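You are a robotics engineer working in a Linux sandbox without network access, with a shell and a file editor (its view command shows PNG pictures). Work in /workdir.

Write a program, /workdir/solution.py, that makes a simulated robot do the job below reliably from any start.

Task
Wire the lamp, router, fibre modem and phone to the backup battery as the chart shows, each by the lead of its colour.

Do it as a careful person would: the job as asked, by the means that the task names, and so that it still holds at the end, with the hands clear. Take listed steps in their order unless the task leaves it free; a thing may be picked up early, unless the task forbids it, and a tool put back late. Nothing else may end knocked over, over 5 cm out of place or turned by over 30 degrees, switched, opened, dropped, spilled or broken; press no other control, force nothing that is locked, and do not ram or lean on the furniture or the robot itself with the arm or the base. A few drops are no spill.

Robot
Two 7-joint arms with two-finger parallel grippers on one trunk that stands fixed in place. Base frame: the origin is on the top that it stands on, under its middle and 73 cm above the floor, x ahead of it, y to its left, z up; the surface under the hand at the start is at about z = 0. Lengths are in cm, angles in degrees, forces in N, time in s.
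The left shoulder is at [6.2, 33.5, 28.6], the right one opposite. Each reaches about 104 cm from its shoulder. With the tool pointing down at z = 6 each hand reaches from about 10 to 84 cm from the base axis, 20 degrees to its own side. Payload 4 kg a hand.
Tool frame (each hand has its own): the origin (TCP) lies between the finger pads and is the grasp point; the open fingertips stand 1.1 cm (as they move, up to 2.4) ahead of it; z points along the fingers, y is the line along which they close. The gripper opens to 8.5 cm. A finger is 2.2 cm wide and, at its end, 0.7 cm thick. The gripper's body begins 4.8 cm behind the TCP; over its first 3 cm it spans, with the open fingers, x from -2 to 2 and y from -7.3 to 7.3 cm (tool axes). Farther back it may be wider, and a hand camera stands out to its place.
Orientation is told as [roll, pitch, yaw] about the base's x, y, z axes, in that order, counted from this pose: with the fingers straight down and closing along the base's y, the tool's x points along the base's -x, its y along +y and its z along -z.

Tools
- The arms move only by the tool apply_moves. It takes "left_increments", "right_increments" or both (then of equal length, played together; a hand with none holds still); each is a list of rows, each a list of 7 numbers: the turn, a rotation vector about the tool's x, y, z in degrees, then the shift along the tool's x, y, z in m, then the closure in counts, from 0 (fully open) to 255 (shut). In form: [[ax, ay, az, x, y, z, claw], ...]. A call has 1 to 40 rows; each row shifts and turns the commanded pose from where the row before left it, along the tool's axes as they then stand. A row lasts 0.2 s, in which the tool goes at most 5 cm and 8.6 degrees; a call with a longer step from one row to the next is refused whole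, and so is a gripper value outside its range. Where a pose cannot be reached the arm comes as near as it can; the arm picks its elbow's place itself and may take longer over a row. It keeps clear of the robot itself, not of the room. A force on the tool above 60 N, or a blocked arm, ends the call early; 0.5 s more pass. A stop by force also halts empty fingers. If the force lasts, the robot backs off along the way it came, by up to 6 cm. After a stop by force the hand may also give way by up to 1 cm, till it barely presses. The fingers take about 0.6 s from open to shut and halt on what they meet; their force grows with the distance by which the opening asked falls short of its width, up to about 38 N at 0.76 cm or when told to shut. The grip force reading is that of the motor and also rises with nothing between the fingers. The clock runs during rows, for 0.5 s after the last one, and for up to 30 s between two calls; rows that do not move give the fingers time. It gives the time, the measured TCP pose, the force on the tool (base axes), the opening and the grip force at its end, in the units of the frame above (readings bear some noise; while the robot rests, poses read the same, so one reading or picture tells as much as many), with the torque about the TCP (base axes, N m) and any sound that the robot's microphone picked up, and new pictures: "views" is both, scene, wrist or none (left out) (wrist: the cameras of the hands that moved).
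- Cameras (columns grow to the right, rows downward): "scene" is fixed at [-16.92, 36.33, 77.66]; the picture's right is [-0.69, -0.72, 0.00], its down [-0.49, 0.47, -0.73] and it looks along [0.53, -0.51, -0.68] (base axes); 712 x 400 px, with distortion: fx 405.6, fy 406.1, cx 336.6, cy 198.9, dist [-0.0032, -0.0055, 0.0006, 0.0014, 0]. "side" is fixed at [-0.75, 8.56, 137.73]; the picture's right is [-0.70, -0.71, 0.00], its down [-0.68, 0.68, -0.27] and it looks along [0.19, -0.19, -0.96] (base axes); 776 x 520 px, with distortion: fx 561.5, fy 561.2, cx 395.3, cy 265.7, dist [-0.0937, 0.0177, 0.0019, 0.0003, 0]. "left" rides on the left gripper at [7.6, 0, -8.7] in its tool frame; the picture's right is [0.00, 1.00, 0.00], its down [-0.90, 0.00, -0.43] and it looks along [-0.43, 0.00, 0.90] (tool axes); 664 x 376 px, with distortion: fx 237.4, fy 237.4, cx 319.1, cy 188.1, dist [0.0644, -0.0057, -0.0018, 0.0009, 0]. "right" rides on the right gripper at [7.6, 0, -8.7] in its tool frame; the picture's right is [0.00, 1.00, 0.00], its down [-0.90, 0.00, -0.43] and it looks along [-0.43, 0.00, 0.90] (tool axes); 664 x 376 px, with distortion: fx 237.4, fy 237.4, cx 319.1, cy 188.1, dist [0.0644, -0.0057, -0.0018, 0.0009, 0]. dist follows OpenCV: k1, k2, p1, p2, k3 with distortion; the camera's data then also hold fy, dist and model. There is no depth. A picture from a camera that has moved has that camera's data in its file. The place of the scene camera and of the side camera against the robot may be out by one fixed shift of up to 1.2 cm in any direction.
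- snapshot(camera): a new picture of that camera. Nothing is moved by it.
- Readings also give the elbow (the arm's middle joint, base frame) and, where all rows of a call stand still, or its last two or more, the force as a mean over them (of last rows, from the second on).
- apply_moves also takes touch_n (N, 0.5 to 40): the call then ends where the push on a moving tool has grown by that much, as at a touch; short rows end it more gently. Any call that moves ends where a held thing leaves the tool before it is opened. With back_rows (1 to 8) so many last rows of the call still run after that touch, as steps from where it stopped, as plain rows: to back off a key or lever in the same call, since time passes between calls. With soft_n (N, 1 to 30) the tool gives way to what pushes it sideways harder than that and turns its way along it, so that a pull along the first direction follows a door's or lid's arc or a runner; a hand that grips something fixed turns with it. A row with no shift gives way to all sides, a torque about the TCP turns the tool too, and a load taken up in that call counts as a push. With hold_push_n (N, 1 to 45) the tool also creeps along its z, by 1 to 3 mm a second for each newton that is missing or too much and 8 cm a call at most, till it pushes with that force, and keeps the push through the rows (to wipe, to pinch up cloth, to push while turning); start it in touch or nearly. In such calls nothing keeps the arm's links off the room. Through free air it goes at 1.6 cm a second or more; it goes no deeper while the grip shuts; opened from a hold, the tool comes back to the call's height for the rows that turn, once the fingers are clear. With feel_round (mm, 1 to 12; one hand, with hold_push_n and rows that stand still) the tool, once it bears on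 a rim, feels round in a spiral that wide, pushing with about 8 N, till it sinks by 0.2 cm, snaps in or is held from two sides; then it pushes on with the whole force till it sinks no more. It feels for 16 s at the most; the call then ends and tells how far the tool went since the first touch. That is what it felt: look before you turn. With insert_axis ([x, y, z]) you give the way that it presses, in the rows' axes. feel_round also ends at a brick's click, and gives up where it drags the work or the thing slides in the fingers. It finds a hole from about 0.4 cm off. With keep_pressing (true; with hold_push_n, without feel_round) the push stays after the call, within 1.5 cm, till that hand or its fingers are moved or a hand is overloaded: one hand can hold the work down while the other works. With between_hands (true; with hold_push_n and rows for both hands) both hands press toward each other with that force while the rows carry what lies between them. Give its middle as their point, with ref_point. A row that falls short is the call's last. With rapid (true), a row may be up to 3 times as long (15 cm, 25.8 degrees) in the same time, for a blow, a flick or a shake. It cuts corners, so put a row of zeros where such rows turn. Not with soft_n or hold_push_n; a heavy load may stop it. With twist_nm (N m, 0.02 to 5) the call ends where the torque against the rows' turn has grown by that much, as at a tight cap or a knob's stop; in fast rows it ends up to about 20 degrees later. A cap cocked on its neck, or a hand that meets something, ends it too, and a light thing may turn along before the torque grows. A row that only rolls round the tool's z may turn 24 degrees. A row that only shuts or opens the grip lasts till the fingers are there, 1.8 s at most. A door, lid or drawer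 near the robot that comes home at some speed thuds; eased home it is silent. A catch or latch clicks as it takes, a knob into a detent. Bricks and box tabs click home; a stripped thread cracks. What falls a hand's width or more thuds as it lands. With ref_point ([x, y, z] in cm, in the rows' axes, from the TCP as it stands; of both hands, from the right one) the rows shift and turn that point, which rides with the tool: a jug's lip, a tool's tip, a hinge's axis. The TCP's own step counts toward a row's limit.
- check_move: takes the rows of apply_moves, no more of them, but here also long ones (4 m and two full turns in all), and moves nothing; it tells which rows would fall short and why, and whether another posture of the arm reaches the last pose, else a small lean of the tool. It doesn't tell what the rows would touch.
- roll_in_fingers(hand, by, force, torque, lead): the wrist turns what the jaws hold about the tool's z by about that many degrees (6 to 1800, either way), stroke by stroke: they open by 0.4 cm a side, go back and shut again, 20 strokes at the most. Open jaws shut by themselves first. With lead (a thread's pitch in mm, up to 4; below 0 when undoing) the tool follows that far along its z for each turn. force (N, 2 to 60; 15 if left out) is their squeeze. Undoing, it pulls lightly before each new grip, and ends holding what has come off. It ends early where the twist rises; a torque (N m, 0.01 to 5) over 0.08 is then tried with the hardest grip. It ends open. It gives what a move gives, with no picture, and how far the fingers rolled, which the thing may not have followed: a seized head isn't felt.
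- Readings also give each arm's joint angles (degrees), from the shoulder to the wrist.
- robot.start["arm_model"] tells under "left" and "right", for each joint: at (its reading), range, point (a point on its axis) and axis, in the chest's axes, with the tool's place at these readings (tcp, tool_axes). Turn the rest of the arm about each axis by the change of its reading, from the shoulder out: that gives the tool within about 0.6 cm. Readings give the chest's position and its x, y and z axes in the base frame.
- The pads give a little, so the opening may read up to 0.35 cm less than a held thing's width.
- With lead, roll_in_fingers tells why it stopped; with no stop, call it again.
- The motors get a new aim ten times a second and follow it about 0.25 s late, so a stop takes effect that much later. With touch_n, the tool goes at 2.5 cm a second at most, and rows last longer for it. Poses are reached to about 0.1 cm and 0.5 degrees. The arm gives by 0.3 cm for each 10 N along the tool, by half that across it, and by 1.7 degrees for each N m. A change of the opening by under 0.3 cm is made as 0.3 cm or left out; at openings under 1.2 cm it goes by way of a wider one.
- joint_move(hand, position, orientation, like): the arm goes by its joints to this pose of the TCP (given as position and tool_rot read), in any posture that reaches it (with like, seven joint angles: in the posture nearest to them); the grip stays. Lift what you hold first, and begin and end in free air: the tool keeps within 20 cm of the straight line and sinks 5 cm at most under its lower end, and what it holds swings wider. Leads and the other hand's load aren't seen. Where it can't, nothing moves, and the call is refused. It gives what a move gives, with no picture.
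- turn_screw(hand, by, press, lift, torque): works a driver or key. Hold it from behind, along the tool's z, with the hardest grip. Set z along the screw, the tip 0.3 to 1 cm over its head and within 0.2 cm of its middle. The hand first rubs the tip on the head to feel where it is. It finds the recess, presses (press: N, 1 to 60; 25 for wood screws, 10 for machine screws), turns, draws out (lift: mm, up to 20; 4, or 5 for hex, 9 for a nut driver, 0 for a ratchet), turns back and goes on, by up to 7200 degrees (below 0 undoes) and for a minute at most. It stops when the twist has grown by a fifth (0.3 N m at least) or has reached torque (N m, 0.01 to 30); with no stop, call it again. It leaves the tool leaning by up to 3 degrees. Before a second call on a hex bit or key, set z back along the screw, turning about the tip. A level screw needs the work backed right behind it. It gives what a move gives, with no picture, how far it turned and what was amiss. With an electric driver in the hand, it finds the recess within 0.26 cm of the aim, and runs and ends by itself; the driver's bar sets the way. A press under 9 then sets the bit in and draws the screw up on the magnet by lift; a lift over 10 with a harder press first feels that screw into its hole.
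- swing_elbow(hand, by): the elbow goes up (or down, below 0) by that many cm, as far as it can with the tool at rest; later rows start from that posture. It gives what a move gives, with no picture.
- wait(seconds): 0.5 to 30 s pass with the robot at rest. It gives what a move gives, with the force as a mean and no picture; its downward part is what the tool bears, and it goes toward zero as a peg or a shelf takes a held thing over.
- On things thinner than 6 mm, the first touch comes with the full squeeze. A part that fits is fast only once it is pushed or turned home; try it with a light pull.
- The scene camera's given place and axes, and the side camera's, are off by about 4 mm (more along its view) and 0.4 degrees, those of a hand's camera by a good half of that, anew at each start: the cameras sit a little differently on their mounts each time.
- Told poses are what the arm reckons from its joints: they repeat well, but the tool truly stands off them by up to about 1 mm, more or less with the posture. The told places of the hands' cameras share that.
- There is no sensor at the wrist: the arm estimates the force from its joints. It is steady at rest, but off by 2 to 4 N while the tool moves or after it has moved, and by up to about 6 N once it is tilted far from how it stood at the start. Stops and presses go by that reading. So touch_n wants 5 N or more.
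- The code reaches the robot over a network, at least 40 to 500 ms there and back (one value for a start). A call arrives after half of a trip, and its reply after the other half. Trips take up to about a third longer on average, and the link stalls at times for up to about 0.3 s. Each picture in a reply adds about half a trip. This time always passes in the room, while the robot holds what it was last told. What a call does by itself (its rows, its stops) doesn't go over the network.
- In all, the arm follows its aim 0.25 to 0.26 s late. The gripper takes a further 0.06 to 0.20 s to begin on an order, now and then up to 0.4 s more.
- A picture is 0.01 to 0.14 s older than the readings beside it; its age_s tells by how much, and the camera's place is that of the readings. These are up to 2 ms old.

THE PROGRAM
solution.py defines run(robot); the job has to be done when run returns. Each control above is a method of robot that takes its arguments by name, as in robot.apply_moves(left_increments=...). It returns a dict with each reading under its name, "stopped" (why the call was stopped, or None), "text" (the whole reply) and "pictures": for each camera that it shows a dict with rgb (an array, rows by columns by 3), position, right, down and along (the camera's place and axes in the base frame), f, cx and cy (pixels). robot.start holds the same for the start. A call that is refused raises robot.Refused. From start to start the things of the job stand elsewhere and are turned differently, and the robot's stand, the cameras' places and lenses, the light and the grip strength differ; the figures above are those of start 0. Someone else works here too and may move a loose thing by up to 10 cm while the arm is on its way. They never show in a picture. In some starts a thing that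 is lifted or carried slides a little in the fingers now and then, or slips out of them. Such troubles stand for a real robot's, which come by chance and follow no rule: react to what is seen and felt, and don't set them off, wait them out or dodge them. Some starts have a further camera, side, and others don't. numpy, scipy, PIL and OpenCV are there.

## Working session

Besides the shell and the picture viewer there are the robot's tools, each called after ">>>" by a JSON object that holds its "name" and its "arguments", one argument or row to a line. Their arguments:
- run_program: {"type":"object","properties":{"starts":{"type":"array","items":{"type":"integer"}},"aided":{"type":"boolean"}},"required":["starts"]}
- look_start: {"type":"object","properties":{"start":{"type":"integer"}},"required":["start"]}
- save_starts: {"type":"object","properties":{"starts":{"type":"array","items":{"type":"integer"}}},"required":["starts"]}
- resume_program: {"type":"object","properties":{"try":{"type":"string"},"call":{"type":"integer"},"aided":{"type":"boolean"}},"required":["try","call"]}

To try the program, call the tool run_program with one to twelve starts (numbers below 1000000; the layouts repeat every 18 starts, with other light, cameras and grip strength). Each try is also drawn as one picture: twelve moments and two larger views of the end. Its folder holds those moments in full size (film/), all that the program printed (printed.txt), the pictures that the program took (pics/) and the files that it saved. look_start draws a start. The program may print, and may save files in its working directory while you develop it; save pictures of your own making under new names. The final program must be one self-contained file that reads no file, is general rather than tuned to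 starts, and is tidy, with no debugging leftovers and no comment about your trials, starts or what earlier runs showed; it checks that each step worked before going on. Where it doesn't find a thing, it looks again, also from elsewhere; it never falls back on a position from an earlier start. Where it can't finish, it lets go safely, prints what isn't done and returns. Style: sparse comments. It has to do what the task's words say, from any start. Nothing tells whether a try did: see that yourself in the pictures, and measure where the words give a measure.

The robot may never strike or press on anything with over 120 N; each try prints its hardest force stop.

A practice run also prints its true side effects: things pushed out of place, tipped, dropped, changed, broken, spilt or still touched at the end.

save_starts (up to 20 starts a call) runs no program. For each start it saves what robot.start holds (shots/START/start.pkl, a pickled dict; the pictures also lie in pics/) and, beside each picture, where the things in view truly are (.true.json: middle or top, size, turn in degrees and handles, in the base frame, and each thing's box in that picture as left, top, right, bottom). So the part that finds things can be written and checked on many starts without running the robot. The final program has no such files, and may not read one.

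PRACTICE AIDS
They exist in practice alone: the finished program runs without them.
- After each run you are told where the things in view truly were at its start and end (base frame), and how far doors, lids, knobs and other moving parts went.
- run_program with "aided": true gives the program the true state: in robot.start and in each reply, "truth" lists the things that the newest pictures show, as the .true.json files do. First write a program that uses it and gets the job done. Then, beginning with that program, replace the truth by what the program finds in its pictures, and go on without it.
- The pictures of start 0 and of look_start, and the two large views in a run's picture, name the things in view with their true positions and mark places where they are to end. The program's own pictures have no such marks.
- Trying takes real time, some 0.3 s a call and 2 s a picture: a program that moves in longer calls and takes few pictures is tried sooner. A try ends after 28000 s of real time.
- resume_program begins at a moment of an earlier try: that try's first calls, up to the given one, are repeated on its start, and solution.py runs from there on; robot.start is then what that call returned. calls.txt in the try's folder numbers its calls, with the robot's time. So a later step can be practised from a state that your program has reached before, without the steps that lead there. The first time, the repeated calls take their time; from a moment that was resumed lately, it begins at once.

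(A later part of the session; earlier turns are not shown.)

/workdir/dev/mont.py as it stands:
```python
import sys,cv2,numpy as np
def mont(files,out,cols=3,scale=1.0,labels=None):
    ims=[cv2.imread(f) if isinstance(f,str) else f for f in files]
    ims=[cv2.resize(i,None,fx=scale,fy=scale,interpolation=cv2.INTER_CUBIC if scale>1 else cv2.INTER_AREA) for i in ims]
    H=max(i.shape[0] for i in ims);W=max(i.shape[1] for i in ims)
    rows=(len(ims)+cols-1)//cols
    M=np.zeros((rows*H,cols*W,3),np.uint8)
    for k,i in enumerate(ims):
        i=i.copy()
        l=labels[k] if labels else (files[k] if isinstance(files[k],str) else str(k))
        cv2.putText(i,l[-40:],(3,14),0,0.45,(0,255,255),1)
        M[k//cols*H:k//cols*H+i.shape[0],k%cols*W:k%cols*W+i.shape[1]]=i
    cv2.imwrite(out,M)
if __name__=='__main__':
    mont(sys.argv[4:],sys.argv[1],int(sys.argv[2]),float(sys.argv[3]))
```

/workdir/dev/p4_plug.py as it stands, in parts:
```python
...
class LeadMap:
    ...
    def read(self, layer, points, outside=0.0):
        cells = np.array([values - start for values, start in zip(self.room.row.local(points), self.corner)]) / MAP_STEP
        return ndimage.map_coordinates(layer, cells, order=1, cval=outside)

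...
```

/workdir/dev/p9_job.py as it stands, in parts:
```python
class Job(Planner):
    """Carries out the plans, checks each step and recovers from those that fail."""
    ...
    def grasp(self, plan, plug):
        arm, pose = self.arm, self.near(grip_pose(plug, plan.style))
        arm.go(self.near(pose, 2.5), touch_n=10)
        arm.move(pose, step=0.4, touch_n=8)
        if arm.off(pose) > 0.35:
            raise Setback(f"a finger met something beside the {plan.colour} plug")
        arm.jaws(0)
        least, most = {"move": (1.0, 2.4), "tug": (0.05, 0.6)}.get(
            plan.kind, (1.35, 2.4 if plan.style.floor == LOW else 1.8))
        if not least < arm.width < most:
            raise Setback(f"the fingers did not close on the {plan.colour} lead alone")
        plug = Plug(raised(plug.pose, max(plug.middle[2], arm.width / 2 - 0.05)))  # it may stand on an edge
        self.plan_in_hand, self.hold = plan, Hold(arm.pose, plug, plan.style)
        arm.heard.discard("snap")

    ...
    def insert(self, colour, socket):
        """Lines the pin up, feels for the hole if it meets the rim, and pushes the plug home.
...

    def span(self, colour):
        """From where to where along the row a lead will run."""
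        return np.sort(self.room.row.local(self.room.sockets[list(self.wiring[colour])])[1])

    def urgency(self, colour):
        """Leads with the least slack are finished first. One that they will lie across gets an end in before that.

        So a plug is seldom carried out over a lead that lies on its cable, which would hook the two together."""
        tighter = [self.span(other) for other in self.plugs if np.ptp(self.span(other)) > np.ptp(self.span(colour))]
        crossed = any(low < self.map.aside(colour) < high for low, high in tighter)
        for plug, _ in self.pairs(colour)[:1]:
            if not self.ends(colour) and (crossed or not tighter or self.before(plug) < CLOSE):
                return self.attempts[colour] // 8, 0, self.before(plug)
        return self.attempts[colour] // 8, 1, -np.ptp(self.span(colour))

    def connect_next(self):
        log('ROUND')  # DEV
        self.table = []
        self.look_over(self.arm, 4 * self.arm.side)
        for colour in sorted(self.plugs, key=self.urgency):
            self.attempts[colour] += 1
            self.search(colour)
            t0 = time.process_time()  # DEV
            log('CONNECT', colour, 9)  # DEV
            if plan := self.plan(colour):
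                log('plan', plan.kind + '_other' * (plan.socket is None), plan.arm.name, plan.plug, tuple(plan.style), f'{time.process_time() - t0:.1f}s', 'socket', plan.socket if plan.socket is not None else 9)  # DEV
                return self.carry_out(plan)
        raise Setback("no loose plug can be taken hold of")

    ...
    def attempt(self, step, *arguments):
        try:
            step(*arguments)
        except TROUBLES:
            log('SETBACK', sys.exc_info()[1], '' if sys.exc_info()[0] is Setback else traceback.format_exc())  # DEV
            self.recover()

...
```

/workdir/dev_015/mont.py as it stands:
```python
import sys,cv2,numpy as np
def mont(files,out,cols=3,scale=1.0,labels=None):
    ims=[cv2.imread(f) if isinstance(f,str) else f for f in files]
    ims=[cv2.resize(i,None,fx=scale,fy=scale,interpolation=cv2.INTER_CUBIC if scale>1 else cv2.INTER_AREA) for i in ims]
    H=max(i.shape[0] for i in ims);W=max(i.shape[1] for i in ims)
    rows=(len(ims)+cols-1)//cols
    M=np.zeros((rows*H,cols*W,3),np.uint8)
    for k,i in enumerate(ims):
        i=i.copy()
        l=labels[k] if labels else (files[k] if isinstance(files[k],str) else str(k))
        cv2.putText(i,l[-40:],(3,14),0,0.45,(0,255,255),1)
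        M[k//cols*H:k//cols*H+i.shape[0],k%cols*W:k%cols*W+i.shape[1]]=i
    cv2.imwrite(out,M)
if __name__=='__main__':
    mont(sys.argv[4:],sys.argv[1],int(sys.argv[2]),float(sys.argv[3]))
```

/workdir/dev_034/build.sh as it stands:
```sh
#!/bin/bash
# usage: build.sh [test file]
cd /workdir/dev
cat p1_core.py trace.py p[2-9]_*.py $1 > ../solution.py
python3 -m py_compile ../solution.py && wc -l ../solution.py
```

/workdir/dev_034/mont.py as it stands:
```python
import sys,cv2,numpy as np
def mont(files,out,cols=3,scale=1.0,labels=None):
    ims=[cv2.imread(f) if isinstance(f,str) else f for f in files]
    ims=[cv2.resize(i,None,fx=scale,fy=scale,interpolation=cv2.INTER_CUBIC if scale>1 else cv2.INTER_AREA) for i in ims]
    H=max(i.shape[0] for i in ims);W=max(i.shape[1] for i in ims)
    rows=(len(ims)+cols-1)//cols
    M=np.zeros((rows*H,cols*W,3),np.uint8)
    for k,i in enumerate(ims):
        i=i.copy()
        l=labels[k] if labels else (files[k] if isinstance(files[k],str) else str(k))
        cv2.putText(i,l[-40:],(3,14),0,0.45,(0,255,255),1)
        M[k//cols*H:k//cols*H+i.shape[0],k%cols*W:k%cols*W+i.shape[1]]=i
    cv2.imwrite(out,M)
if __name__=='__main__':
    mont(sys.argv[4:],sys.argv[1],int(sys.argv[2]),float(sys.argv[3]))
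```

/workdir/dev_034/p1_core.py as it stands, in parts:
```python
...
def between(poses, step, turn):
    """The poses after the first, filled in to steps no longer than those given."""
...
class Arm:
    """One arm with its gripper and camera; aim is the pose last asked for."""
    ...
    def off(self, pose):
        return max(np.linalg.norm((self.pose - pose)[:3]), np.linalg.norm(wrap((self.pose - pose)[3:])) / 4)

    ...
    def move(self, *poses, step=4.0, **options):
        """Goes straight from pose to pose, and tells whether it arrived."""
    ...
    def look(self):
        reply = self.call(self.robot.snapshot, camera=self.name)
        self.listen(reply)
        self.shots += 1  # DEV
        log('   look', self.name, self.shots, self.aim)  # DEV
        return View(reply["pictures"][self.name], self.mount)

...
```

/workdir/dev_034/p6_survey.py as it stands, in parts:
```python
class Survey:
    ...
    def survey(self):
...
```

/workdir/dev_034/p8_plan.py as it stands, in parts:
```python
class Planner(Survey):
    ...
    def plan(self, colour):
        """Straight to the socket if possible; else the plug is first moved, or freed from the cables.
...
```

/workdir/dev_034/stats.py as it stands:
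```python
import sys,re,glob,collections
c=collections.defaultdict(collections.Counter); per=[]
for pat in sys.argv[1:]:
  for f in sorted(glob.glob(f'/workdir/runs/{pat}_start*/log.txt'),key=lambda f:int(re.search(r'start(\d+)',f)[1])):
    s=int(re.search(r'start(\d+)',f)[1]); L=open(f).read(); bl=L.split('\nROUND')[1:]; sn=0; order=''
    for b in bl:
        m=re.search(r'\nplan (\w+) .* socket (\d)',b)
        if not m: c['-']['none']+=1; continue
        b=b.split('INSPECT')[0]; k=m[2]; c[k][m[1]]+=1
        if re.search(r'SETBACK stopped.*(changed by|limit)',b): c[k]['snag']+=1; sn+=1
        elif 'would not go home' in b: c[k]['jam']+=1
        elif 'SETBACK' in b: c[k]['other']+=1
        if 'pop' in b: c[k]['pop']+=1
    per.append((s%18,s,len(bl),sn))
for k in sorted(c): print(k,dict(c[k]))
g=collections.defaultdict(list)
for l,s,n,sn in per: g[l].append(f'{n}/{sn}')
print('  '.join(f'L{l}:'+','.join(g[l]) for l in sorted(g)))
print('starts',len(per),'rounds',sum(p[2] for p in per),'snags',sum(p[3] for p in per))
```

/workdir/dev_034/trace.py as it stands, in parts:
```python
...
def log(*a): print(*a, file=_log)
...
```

```bash
cd /workdir; cp dev_034/p4_plug.py dev/p4_plug.py; python3 - <<'E'
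p='dev/p9_job.py'; s=open(p).read(); o=open('dev_034/p9_job.py').read()
s=s.replace(s[s.index("    def span(self, colour):"):s.index("    def connect_next(self):")], o[o.index("    def urgency(self, colour):"):o.index("    def connect_next(self):")])
old='''        arm.move(pose, step=0.4, touch_n=8)
        if arm.off(pose) > 0.35:
'''
new='''        unloaded = arm.force[2]
        arm.move(pose, step=0.4, touch_n=8)
        if arm.off(pose) > 0.35 or plan.kind != "tug" and arm.force[2] - unloaded > 4.5:
'''
assert old in s; s=s.replace(old,new)
open(p,'w').write(s)
E
diff -r dev_034 dev | grep -v "^Only" | grep -v t_resume | cut -c1-170 | head -70; bash dev/build.sh
```

```text
diff -r dev_034/p7_grip.py dev/p7_grip.py
2a3
> APPROACH = 2.5  # above the socket, and above a cable that lies across seated plugs
diff -r dev_034/p9_job.py dev/p9_job.py
67a68
>         unloaded = arm.force[2]
69c70
<         if arm.off(pose) > 0.35:
---
>         if arm.off(pose) > 0.35 or plan.kind != "tug" and arm.force[2] - unloaded > 4.5:
146c147
<         top = shifted(start, 2.5 * UP + 0.9 * row.along)
---
>         top = shifted(start, APPROACH * UP + 0.9 * row.along)
149c150
<         arm.move(shifted(arm.aim, -4.7 * UP), step=0.5, touch_n=10)
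---
>         arm.move(shifted(arm.aim, -(APPROACH + 2.2) * UP), step=0.5, touch_n=10)
153c154,156
<         """Lines the pin up, feels for the hole if it meets the rim, and pushes the plug home."""
---
>         """Lines the pin up, feels for the hole if it meets the rim, and pushes the plug home.
> 
>         It comes down close to the face, so that a cable across the way ends up under the plug and not ahead of it."""
157,158c160,161
<         def at(out):
<             return shifted(hold.pose_for(room.plug_in(socket, out), arm.aim[5]), miss)
---
>         def at(out, above=0.0):
>             return shifted(hold.pose_for(room.plug_in(socket, out), arm.aim[5]), miss + above * UP)
167c170
<         arm.go(at(STANDOFF), touch_n=SNAG)
---
>         arm.go(at(STANDOFF, APPROACH), touch_n=SNAG)
175c178,180
<         arm.go(at(PIN + 0.5), touch_n=SNAG)
---
>         else:
>             arm.go(at(PIN + 0.5, APPROACH), touch_n=SNAG)
>         arm.go(at(PIN + 0.5), step=1.0, touch_n=SNAG)
4,7c4,7
<     sockets = np.array([[41.4, -5.11, 3.5], [41.38, -10.09, 3.5], [41.37, -15.07, 3.51], [41.36, -20.05, 3.5], [41.45, 24.38, 3.5], [41.41, 8.9, 3.5], [41.36, -33.53, 3
<     self.room = Room(Row(sockets[:4].mean(0), -0.06550840745884434), sockets, self.arms)
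<     self.left.mount, self.right.mount = np.array([[-0.0, -0.27, 0.07, 0.09, 0.38, -0.14], [-0.09, 0.17, 0.04, -0.15, 0.1, -0.24]])
<     self.room.seated = set(map(int, "03472".strip("-")))
---
>     sockets = np.array([[41.526, -4.939, 3.504], [41.539, -9.943, 3.499], [41.553, -14.949, 3.498], [41.567, -19.956, 3.494], [41.491, 24.573, 3.5], [41.508, 9.067, 3.5
>     self.room = Room(Row(sockets[:4].mean(0), 0.05141861685221428), sockets, self.arms)
>     self.left.mount, self.right.mount = np.array([[0.068, -0.183, 0.123, -0.053, -0.125, -0.045], [0.237, 0.15, -0.033, 0.107, -0.111, 0.181]])
>     self.room.seated = set(map(int, "03457".strip("-")))
11d10
<     log('mounts [[-0.0, -0.27, 0.07, 0.09, 0.38, -0.14], [-0.09, 0.17, 0.04, -0.15, 0.1, -0.24]]'); log('sockets [[41.4, -5.11, 3.5], [41.38, -10.09, 3.5], [41.37, -15.
1678 ../solution.py
```

>>> {"name": "run_program", "arguments": {
  "starts": [103,104,107,109,108,110,162,153]
}}

```text
start 103: the program ran to its end; ended at 1116 s after 440 calls; force stops 0; side effects: none; picture: runs/038_start103/film.png
truly, at the start (base frame, cm): yellow lead middle [33.8, -28.1, 0.4]; yellow plug middle [32.8, -11.5, 0.8], turned 165.0 degrees; yellow plug middle [37.9, -12.0, 0.8], turned 89.0 degrees; red lead middle [14.8, 10.1, 0.3]; red plug middle [20.0, -5.8, 0.8], turned 119.0 degrees; red plug middle [24.6, -3.4, 0.8], turned 116.0 degrees; blue lead middle [25.8, 23.4, 0.3]; blue plug middle [32.5, 8.1, 0.8], turned 145.0 degrees; blue plug middle [36.8, 10.9, 0.8], turned 140.0 degrees; green lead middle [30.0, -31.6, 0.4]; green plug middle [21.5, -16.8, 0.8], turned 137.0 degrees; green plug middle [25.1, -16.3, 0.8], turned -118.0 degrees
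truly, at the end (base frame, cm): yellow lead middle [34.2, 3.4, 2.9]; yellow plug middle [40.0, 29.5, 3.5], turned 90.0 degrees; yellow plug middle [40.0, -15.0, 3.5], turned 67.0 degrees; red lead middle [24.2, 5.2, 1.1]; red plug middle [40.0, -5.0, 3.5], turned 163.0 degrees; red plug middle [40.0, 14.0, 3.5], turned -177.0 degrees; blue lead middle [25.2, -13.8, 1.3]; blue plug middle [40.0, -28.5, 3.5], turned 157.0 degrees; blue plug middle [40.0, 0.0, 3.5], turned 174.0 degrees; green lead middle [32.7, -24.1, 2.3]; green plug middle [40.0, -10.0, 3.5], turned 90.0 degrees; green plug middle [40.0, -43.5, 3.5], turned 47.0 degrees
All four leads are plugged in.

start 104: the program ran to its end; ended at 1542 s after 584 calls; force stops 0; side effects: none; picture: runs/038_start104/film.png
truly, at the start (base frame, cm): yellow lead middle [28.4, -43.1, 0.3]; yellow plug middle [27.2, -26.5, 0.8], turned 113.0 degrees; yellow plug middle [32.4, -26.9, 0.8], turned 77.0 degrees; red lead middle [30.6, 3.9, 0.4]; red plug middle [19.5, -8.6, 0.8], turned -118.0 degrees; red plug middle [24.1, -11.4, 0.8], turned -126.0 degrees; blue lead middle [27.2, -0.3, 0.3]; blue plug middle [32.6, -16.1, 0.8], turned 114.0 degrees; blue plug middle [37.2, -13.6, 0.8], turned 98.0 degrees; green lead middle [15.1, -43.8, 0.3]; green plug middle [16.1, -27.1, 0.8], turned 54.0 degrees; green plug middle [21.2, -28.2, 0.8], turned 74.0 degrees
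truly, at the end (base frame, cm): yellow lead middle [28.7, 1.9, 1.3]; yellow plug middle [40.0, 24.5, 3.5], turned -3.0 degrees; yellow plug middle [40.0, -20.0, 3.5], turned 9.0 degrees; red lead middle [24.9, 1.1, 1.2]; red plug middle [40.0, -10.0, 3.5], turned -139.0 degrees; red plug middle [40.0, 9.0, 3.5], turned -147.0 degrees; blue lead middle [25.6, -17.4, 1.3]; blue plug middle [39.9, -33.5, 3.6], turned -15.0 degrees; blue plug middle [40.0, -5.0, 3.5], turned 149.0 degrees; green lead middle [26.1, -31.8, 1.3]; green plug middle [40.0, -15.0, 3.5], turned 60.0 degrees; green plug middle [40.0, -48.5, 3.5], turned -24.0 degrees
All four leads are plugged in.

start 107: the program ran to its end; ended at 1172 s after 443 calls; force stops 0; side effects: none; picture: runs/038_start107/film.png
truly, at the start (base frame, cm): yellow lead middle [39.1, -40.8, 0.3]; yellow plug middle [33.5, -26.4, 0.8], turned 143.0 degrees; yellow plug middle [37.9, -23.7, 0.8], turned 110.0 degrees; red lead middle [31.5, 9.3, 0.3]; red plug middle [23.5, -6.3, 0.8], turned 100.0 degrees; red plug middle [29.0, -6.3, 0.8], turned -138.0 degrees; blue lead middle [39.7, 17.5, 0.3]; blue plug middle [34.8, 2.6, 0.8], turned -103.0 degrees; blue plug middle [38.6, -0.1, 0.8], turned 81.0 degrees; green lead middle [24.9, -35.7, 0.3]; green plug middle [19.2, -20.0, 0.8], turned 77.0 degrees; green plug middle [24.3, -19.0, 0.8], turned 97.0 degrees
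truly, at the end (base frame, cm): yellow lead middle [33.7, 7.2, 1.3]; yellow plug middle [45.0, 29.5, 3.5], turned 24.0 degrees; yellow plug middle [45.0, -15.0, 3.5], turned 19.0 degrees; red lead middle [34.2, 2.5, 2.3]; red plug middle [45.0, -5.0, 3.5], turned -175.0 degrees; red plug middle [45.0, 14.0, 3.5], turned 131.0 degrees; blue lead middle [32.6, -9.8, 1.9]; blue plug middle [45.0, -28.5, 3.5], turned -169.0 degrees; blue plug middle [45.0, 0.0, 3.5], turned -165.0 degrees; green lead middle [30.9, -26.8, 1.1]; green plug middle [45.0, -10.0, 3.5], turned 30.0 degrees; green plug middle [45.0, -43.5, 3.5], turned -33.0 degrees
All four leads are plugged in.

start 109: the program ran to its end; ended at 1134 s after 498 calls; force stops 0; side effects: none; picture: runs/038_start109/film.png
truly, at the start (base frame, cm): yellow lead middle [26.5, -38.5, 0.4]; yellow plug middle [31.0, -21.8, 0.8], turned -108.0 degrees; yellow plug middle [35.1, -25.0, 0.8], turned -97.0 degrees; red lead middle [26.9, 13.4, 0.3]; red plug middle [19.1, -1.2, 0.8], turned 132.0 degrees; red plug middle [23.9, -3.1, 0.8], turned 84.0 degrees; blue lead middle [30.6, 27.0, 0.4]; blue plug middle [31.3, 10.5, 0.8], turned -67.0 degrees; blue plug middle [36.4, 11.2, 0.8], turned 106.0 degrees; green lead middle [25.7, -35.3, 0.4]; green plug middle [20.6, -19.6, 0.8], turned 146.0 degrees; green plug middle [25.8, -18.6, 0.8], turned 152.0 degrees
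truly, at the end (base frame, cm): yellow lead middle [28.7, 6.7, 1.3]; yellow plug middle [40.0, 29.5, 3.5], turned -1.0 degrees; yellow plug middle [40.0, -15.0, 3.5], turned 105.0 degrees; red lead middle [25.5, 6.1, 1.3]; red plug middle [40.0, -5.0, 3.5], turned -129.0 degrees; red plug middle [40.0, 14.0, 3.5], turned 128.0 degrees; blue lead middle [29.4, -12.8, 2.7]; blue plug middle [40.0, -28.5, 3.5], turned -90.0 degrees; blue plug middle [40.0, 0.0, 3.5], turned 150.0 degrees; green lead middle [25.9, -26.9, 1.1]; green plug middle [40.0, -10.0, 3.5], turned -7.0 degrees; green plug middle [40.0, -43.5, 3.5], turned 10.0 degrees
All four leads are plugged in.

start 108: the program ran to its end; ended at 964 s after 366 calls; force stops 0; side effects: none; picture: runs/038_start108/film.png
truly, at the start (base frame, cm): yellow lead middle [24.5, -41.9, 0.4]; yellow plug middle [30.6, -25.7, 0.8], turned -118.0 degrees; yellow plug middle [34.7, -29.6, 0.8], turned -106.0 degrees; red lead middle [29.3, 6.4, 0.3]; red plug middle [27.3, -10.1, 0.8], turned 94.0 degrees; red plug middle [32.5, -10.0, 0.8], turned 84.0 degrees; blue lead middle [35.7, 12.7, 0.3]; blue plug middle [31.0, -2.9, 0.8], turned -147.0 degrees; blue plug middle [36.1, -3.9, 0.8], turned 68.0 degrees; green lead middle [24.2, -33.9, 0.3]; green plug middle [14.6, -20.1, 0.8], turned 146.0 degrees; green plug middle [19.3, -18.0, 0.8], turned 171.0 degrees
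truly, at the end (base frame, cm): yellow lead middle [38.3, -1.6, 4.0]; yellow plug middle [40.0, 24.5, 3.5], turned 90.0 degrees; yellow plug middle [40.0, -20.0, 3.5], turned 4.0 degrees; red lead middle [25.1, -2.1, 1.3]; red plug middle [39.8, -10.0, 3.6], turned 7.0 degrees; red plug middle [40.0, 9.0, 3.5], turned 151.0 degrees; blue lead middle [28.1, -13.3, 1.4]; blue plug middle [40.0, -33.5, 3.5], turned 175.0 degrees; blue plug middle [39.9, -5.0, 3.4], turned 124.0 degrees; green lead middle [35.9, -28.1, 3.0]; green plug middle [39.7, -15.0, 3.6], turned -166.0 degrees; green plug middle [40.0, -48.5, 3.5], turned -27.0 degrees
All four leads are plugged in.

start 110: the program ran to its end; ended at 1428 s after 557 calls; force stops 0; side effects: none; picture: runs/038_start110/film.png
truly, at the start (base frame, cm): yellow lead middle [27.0, -26.1, 0.3]; yellow plug middle [31.8, -10.1, 0.8], turned -5.0 degrees; yellow plug middle [36.5, -12.3, 0.8], turned -7.0 degrees; red lead middle [21.3, 16.8, 0.3]; red plug middle [19.0, 0.2, 0.8], turned 93.0 degrees; red plug middle [24.2, 0.3, 0.8], turned 90.0 degrees; blue lead middle [38.4, 25.3, 0.3]; blue plug middle [36.7, 9.8, 0.8], turned 85.0 degrees; blue plug middle [41.8, 8.6, 0.8], turned 89.0 degrees; green lead middle [20.3, -41.7, 0.3]; green plug middle [21.5, -25.0, 0.8], turned 49.0 degrees; green plug middle [26.6, -26.2, 0.8], turned 92.0 degrees
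truly, at the end (base frame, cm): yellow lead middle [36.3, 3.6, 2.4]; yellow plug middle [45.0, 29.5, 3.5], turned 16.0 degrees; yellow plug middle [45.0, -15.0, 3.5], turned -4.0 degrees; red lead middle [29.1, 5.4, 1.3]; red plug middle [45.0, -5.0, 3.5], turned 140.0 degrees; red plug middle [45.0, 14.0, 3.5], turned 170.0 degrees; blue lead middle [34.6, -13.3, 2.7]; blue plug middle [45.0, -28.5, 3.5], turned -90.0 degrees; blue plug middle [45.0, 0.0, 3.5], turned 121.0 degrees; green lead middle [36.3, -22.7, 2.9]; green plug middle [45.0, -10.0, 3.5], turned -137.0 degrees; green plug middle [45.0, -43.5, 3.5], turned 34.0 degrees
All four leads are plugged in.

start 162: the program ran to its end; ended at 1108 s after 416 calls; force stops 0; side effects: none; picture: runs/038_start162/film.png
truly, at the start (base frame, cm): yellow lead middle [24.5, -41.9, 0.4]; yellow plug middle [30.6, -25.7, 0.8], turned -118.0 degrees; yellow plug middle [34.7, -29.6, 0.8], turned -106.0 degrees; red lead middle [29.3, 6.4, 0.3]; red plug middle [27.3, -10.1, 0.8], turned 94.0 degrees; red plug middle [32.5, -10.0, 0.8], turned 84.0 degrees; blue lead middle [35.7, 12.7, 0.3]; blue plug middle [31.0, -2.9, 0.8], turned -147.0 degrees; blue plug middle [36.1, -3.9, 0.8], turned 68.0 degrees; green lead middle [24.2, -33.9, 0.3]; green plug middle [14.6, -20.1, 0.8], turned 146.0 degrees; green plug middle [19.3, -18.0, 0.8], turned 171.0 degrees
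truly, at the end (base frame, cm): yellow lead middle [33.0, -0.8, 2.4]; yellow plug middle [40.0, 24.5, 3.5], turned 90.0 degrees; yellow plug middle [40.0, -20.0, 3.5], turned -4.0 degrees; red lead middle [25.2, -1.3, 1.2]; red plug middle [40.0, -10.0, 3.5], turned -79.0 degrees; red plug middle [40.0, 9.0, 3.5], turned 156.0 degrees; blue lead middle [28.3, -13.0, 1.3]; blue plug middle [40.0, -33.5, 3.5], turned 137.0 degrees; blue plug middle [40.0, -5.0, 3.5], turned 115.0 degrees; green lead middle [33.3, -27.5, 2.5]; green plug middle [40.0, -15.0, 3.5], turned 91.0 degrees; green plug middle [40.0, -48.5, 3.5], turned -13.0 degrees
All four leads are plugged in.

start 153: the program ran to its end; ended at 990 s after 389 calls; force stops 0; side effects: none; picture: runs/038_start153/film.png
truly, at the start (base frame, cm): yellow lead middle [27.6, -37.8, 0.3]; yellow plug middle [32.6, -20.9, 0.8], turned 47.0 degrees; yellow plug middle [36.6, -25.5, 0.8], turned -171.0 degrees; red lead middle [34.5, 5.2, 0.3]; red plug middle [36.4, -6.2, 0.8], turned 41.0 degrees; red plug middle [40.6, -9.2, 0.8], turned 66.0 degrees; blue lead middle [39.4, 21.9, 0.3]; blue plug middle [35.8, 7.0, 0.8], turned 59.0 degrees; blue plug middle [40.5, 4.8, 0.8], turned 81.0 degrees; green lead middle [24.9, -38.1, 0.5]; green plug middle [23.1, -21.5, 0.8], turned 52.0 degrees; green plug middle [28.3, -21.9, 0.8], turned -88.0 degrees
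truly, at the end (base frame, cm): yellow lead middle [33.8, 7.1, 1.3]; yellow plug middle [45.0, 29.5, 3.5], turned 9.0 degrees; yellow plug middle [45.0, -15.0, 3.5], turned 29.0 degrees; red lead middle [30.2, 1.7, 1.1]; red plug middle [45.0, -5.0, 3.5], turned -27.0 degrees; red plug middle [45.0, 14.0, 3.5], turned -127.0 degrees; blue lead middle [33.8, -16.8, 2.6]; blue plug middle [45.0, -28.5, 3.5], turned -176.0 degrees; blue plug middle [45.0, 0.0, 3.5], turned 145.0 degrees; green lead middle [30.9, -26.9, 1.2]; green plug middle [45.0, -10.0, 3.5], turned 15.0 degrees; green plug middle [45.0, -43.5, 3.5], turned -5.0 degrees
All four leads are plugged in.
```

```bash
cd /workdir; python3 dev/stats.py 038 | tail -2; python3 dev/rep.py 038 -b | cut -c1-200 | grep -v "^$"; cp dev/t_resume.py dev/t_r108.py; cat >> dev/t_r108.py <<'E'
def _work(self):
    self.wiring = self.survey()
    self.attempt(self.connect_next)
Job.work = _work
_go = Arm.go
def _g(self, *poses, **options):
    if len(poses) == 3 and self.claw == 255:
        path = between([self.aim, *poses], 3.0, 25.0)
        for p in path:
            _go(self, p, **options); self.look(); log('inhand', p[:3].round(), round(p[5]))
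    else:
        _go(self, *poses, **options)
Arm.go = _g
E
bash dev/build.sh t_r108.py
```

```text
L0:8/0,10/0  L1:14/1  L2:14/0  L9:9/0  L13:11/0  L14:19/0  L17:8/0
starts 8 rounds 93 snags 1
== start 103 L 13 [] t 1115 All four leads are plugged in.
Y3 B0 G7 R5 Y4 P28:-.45 P40:.07* 
5 G2 tug L (23,-10,155) l0
6 G2 direct L (19,-17,-180) l11 z1.47 p28 P28:-.73 P40:-.68 P40:-.61 !! the green plug would not go home  S-1.23f0.00
G2 
8 B6 tug L (25,6,-13) l0
B6 R1 
== start 104 L 14 [] t 1542 All four leads are plugged in.
B0 Y3 R5 
3 G7 move L (21,-28,78) l0^
4 G7 move L (20,-22,78) l0
G7 Y4 
7 G2 tug R (13,-42,80) l30b14 !! the fingers did not close on the green lead alone 
8 G2 tug R (12,-45,70) l30b14 !! the fingers did not close on the green lead alone 
9 G2 tug R (11,-47,76) l30
10 G2 move L (17,-33,91) l-15b24
G2 
12 B6 direct R (33,-16,-64) l8^ z0.78 p6 !! a finger met something beside the blue plug  !! shake off
13 B6 tug R (31,-13,-67) l-15
14 B6 direct R (18,-15,-81) l8 z1.19 p17 !! the right hand fell short 
15 B6 direct R (18,-15,-83) l8 z1.25 p17 !! the right hand fell short 
16 B6 move L (18,-15,-82) l0T z1.17 p16
B6 R1 
== start 107 L 17 [] t 1172 All four leads are plugged in.
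B0 P28:-.49 P40:-.02* Y3 R5 G7 Y4 G2 B6 
7 R1 direct R (32,-0,-19) l11^ z1.04 p-6 !! the right hand could not rise  !! shake off
== start 108 L 0 [] t 964 All four leads are plugged in.
B0 Y3 R5 G7 Y4 G2 B6 
7 R1 direct R (28,-8,-58) l11 P40:-.19 P40:-.15* S.05f0.66 !! a finger met something beside the yellow plug  !! a finger met something beside the blue plug 
== start 109 L 1 [] t 1134 All four leads are plugged in.
B0 Y3 G7 R5 
4 Y4 direct L (31,-20,34) l8^ !! stopped in row 2 (left hand): the held thing left the tool; the commanded pose is now the measured one 
Y4 
6 G2 move L (25,-4,66) l-15b14T^
G2 
8 B6 direct L (34,11,-1) l11^ z0.59 p-8 !! a finger met something beside the blue plug 
9 B6 direct L (34,11,-8) l11^ !! SNAG row 2
10 B6 move L (34,10,-12) l0^
11 B6 direct L (32,-4,-25) l11^ !! the blue plug slid in the fingers 
B6 R1 
== start 110 L 2 [] t 1428 All four leads are plugged in.
B0 Y3 G7 R5 Y4 
5 G2 tug L (15,-20,-174) l0
6 G2 tug L (17,-25,175) l0
7 G2 tug L (20,-30,-176) l15
8 G2 direct L (10,-15,155) l11 z0.93 p7 P28:-.42 P40:-.30 P40:-.17 !! the green plug would not go home  S-1.23f0.00
G2 
10 B6 direct L (38,6,323) l11^ !! the blue plug slid in the fingers 
11 B6 direct R (35,-34,-75) l11 P28:-.39 P40:-.17 P40:-.05 !! the blue plug would not go home  S-1.23f0.00
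B6 R1 
== start 153 L 9 [] t 990 All four leads are plugged in.
0 R5 move L (41,-9,-127) l-15
B0 P40:.24* R5 Y3 G7 Y4 G2 B6 R1 
== start 162 L 0 [] t 1108 All four leads are plugged in.
B0 Y3 R5 G7 
4 Y4 move R (35,-18,59) l0b-24
Y4 G2 B6 
8 R1 direct L (28,-7,118) l11 z0.72 p14 !! the red plug is not held with its pin ahead 
R1 
1708 ../solution.py
```

>>> {"name": "resume_program", "arguments": {
  "try": "034_start108",
  "call": 237
}}

```text
start 108: the program ran to its end; ended at 723 s after 49 calls; force stops 0; side effects: none; picture: runs/039_start108/film.png
truly, at the start (base frame, cm): yellow lead middle [24.5, -41.9, 0.4]; yellow plug middle [30.6, -25.7, 0.8], turned -118.0 degrees; yellow plug middle [34.7, -29.6, 0.8], turned -106.0 degrees; red lead middle [29.3, 6.4, 0.3]; red plug middle [27.3, -10.1, 0.8], turned 94.0 degrees; red plug middle [32.5, -10.0, 0.8], turned 84.0 degrees; blue lead middle [35.7, 12.7, 0.3]; blue plug middle [31.0, -2.9, 0.8], turned -147.0 degrees; blue plug middle [36.1, -3.9, 0.8], turned 68.0 degrees; green lead middle [24.2, -33.9, 0.3]; green plug middle [14.6, -20.1, 0.8], turned 146.0 degrees; green plug middle [19.3, -18.0, 0.8], turned 171.0 degrees
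truly, at the end (base frame, cm): yellow lead middle [37.7, -1.5, 3.9]; yellow plug middle [40.0, 24.4, 3.5], turned -89.0 degrees; yellow plug middle [40.0, -20.0, 3.5], turned 2.0 degrees; red lead middle [27.4, 11.4, 0.7]; red plug middle [27.3, -6.6, 0.8], turned 96.0 degrees; red plug middle [39.9, 9.0, 3.4], turned 168.0 degrees; blue lead middle [30.9, 9.0, 0.8]; blue plug middle [30.9, -3.1, 0.8], turned -103.0 degrees; blue plug middle [40.0, -5.0, 3.5], turned 104.0 degrees; green lead middle [35.8, -28.0, 3.5]; green plug middle [39.7, -15.0, 3.6], turned -101.0 degrees; green plug middle [40.0, -48.5, 3.5], turned -90.0 degrees
Not done: the red lead is not plugged into the battery; the blue lead is not plugged into its device
```

```bash
cd /workdir; grep -E "^inhand|^plan|pushed|seated" runs/039_start108/log.txt | cut -c1-120; python3 - <<'E'
import sys,glob; sys.path.insert(0,'/workdir/dev')
from mont import mont
import cv2
run='039_start108'
L=open(f'runs/{run}/log.txt').read().split('\n')
pics=[p for p in sorted(glob.glob(f'runs/{run}/pics/*.png')) if '/000_' not in p]
nl=sum(l.startswith('   look') for l in L); pics=pics[-nl:]
n=-1;ims=[];labs=[]
for l in L:
    if l.startswith('   look'): n+=1
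    if l.startswith(('inhand','seated')): ims.append(cv2.imread(pics[n])[0:330,70:580]); labs.append(l[:36])
mont(ims[-12:],'view/seq.png',3,1.0,labs[-12:])
E
```

```text
plan direct left Plug([14.05, -22.88, 0.8, 0.0, 0.0, 150.11] f0.98 s0.01) (11, 20, 0, 0.2, 0.1, 2.6) 0.2s socket 2
inhand [ 16. -22.   8.] 146
inhand [ 19. -21.   8.] 128
inhand [ 21. -20.   8.] 110
inhand [ 23. -19.   8.] 91
inhand [ 25. -18.   8.] 73
inhand [ 28. -17.   8.] 55
inhand [ 30. -17.   8.] 37
inhand [ 32. -16.   8.] 18
inhand [ 35. -15.   8.] 0
inhand [ 0.02 -0.23  0.03  1.  ]
pushed 28 [-0.27] True
seated [0.29] f1.00
```

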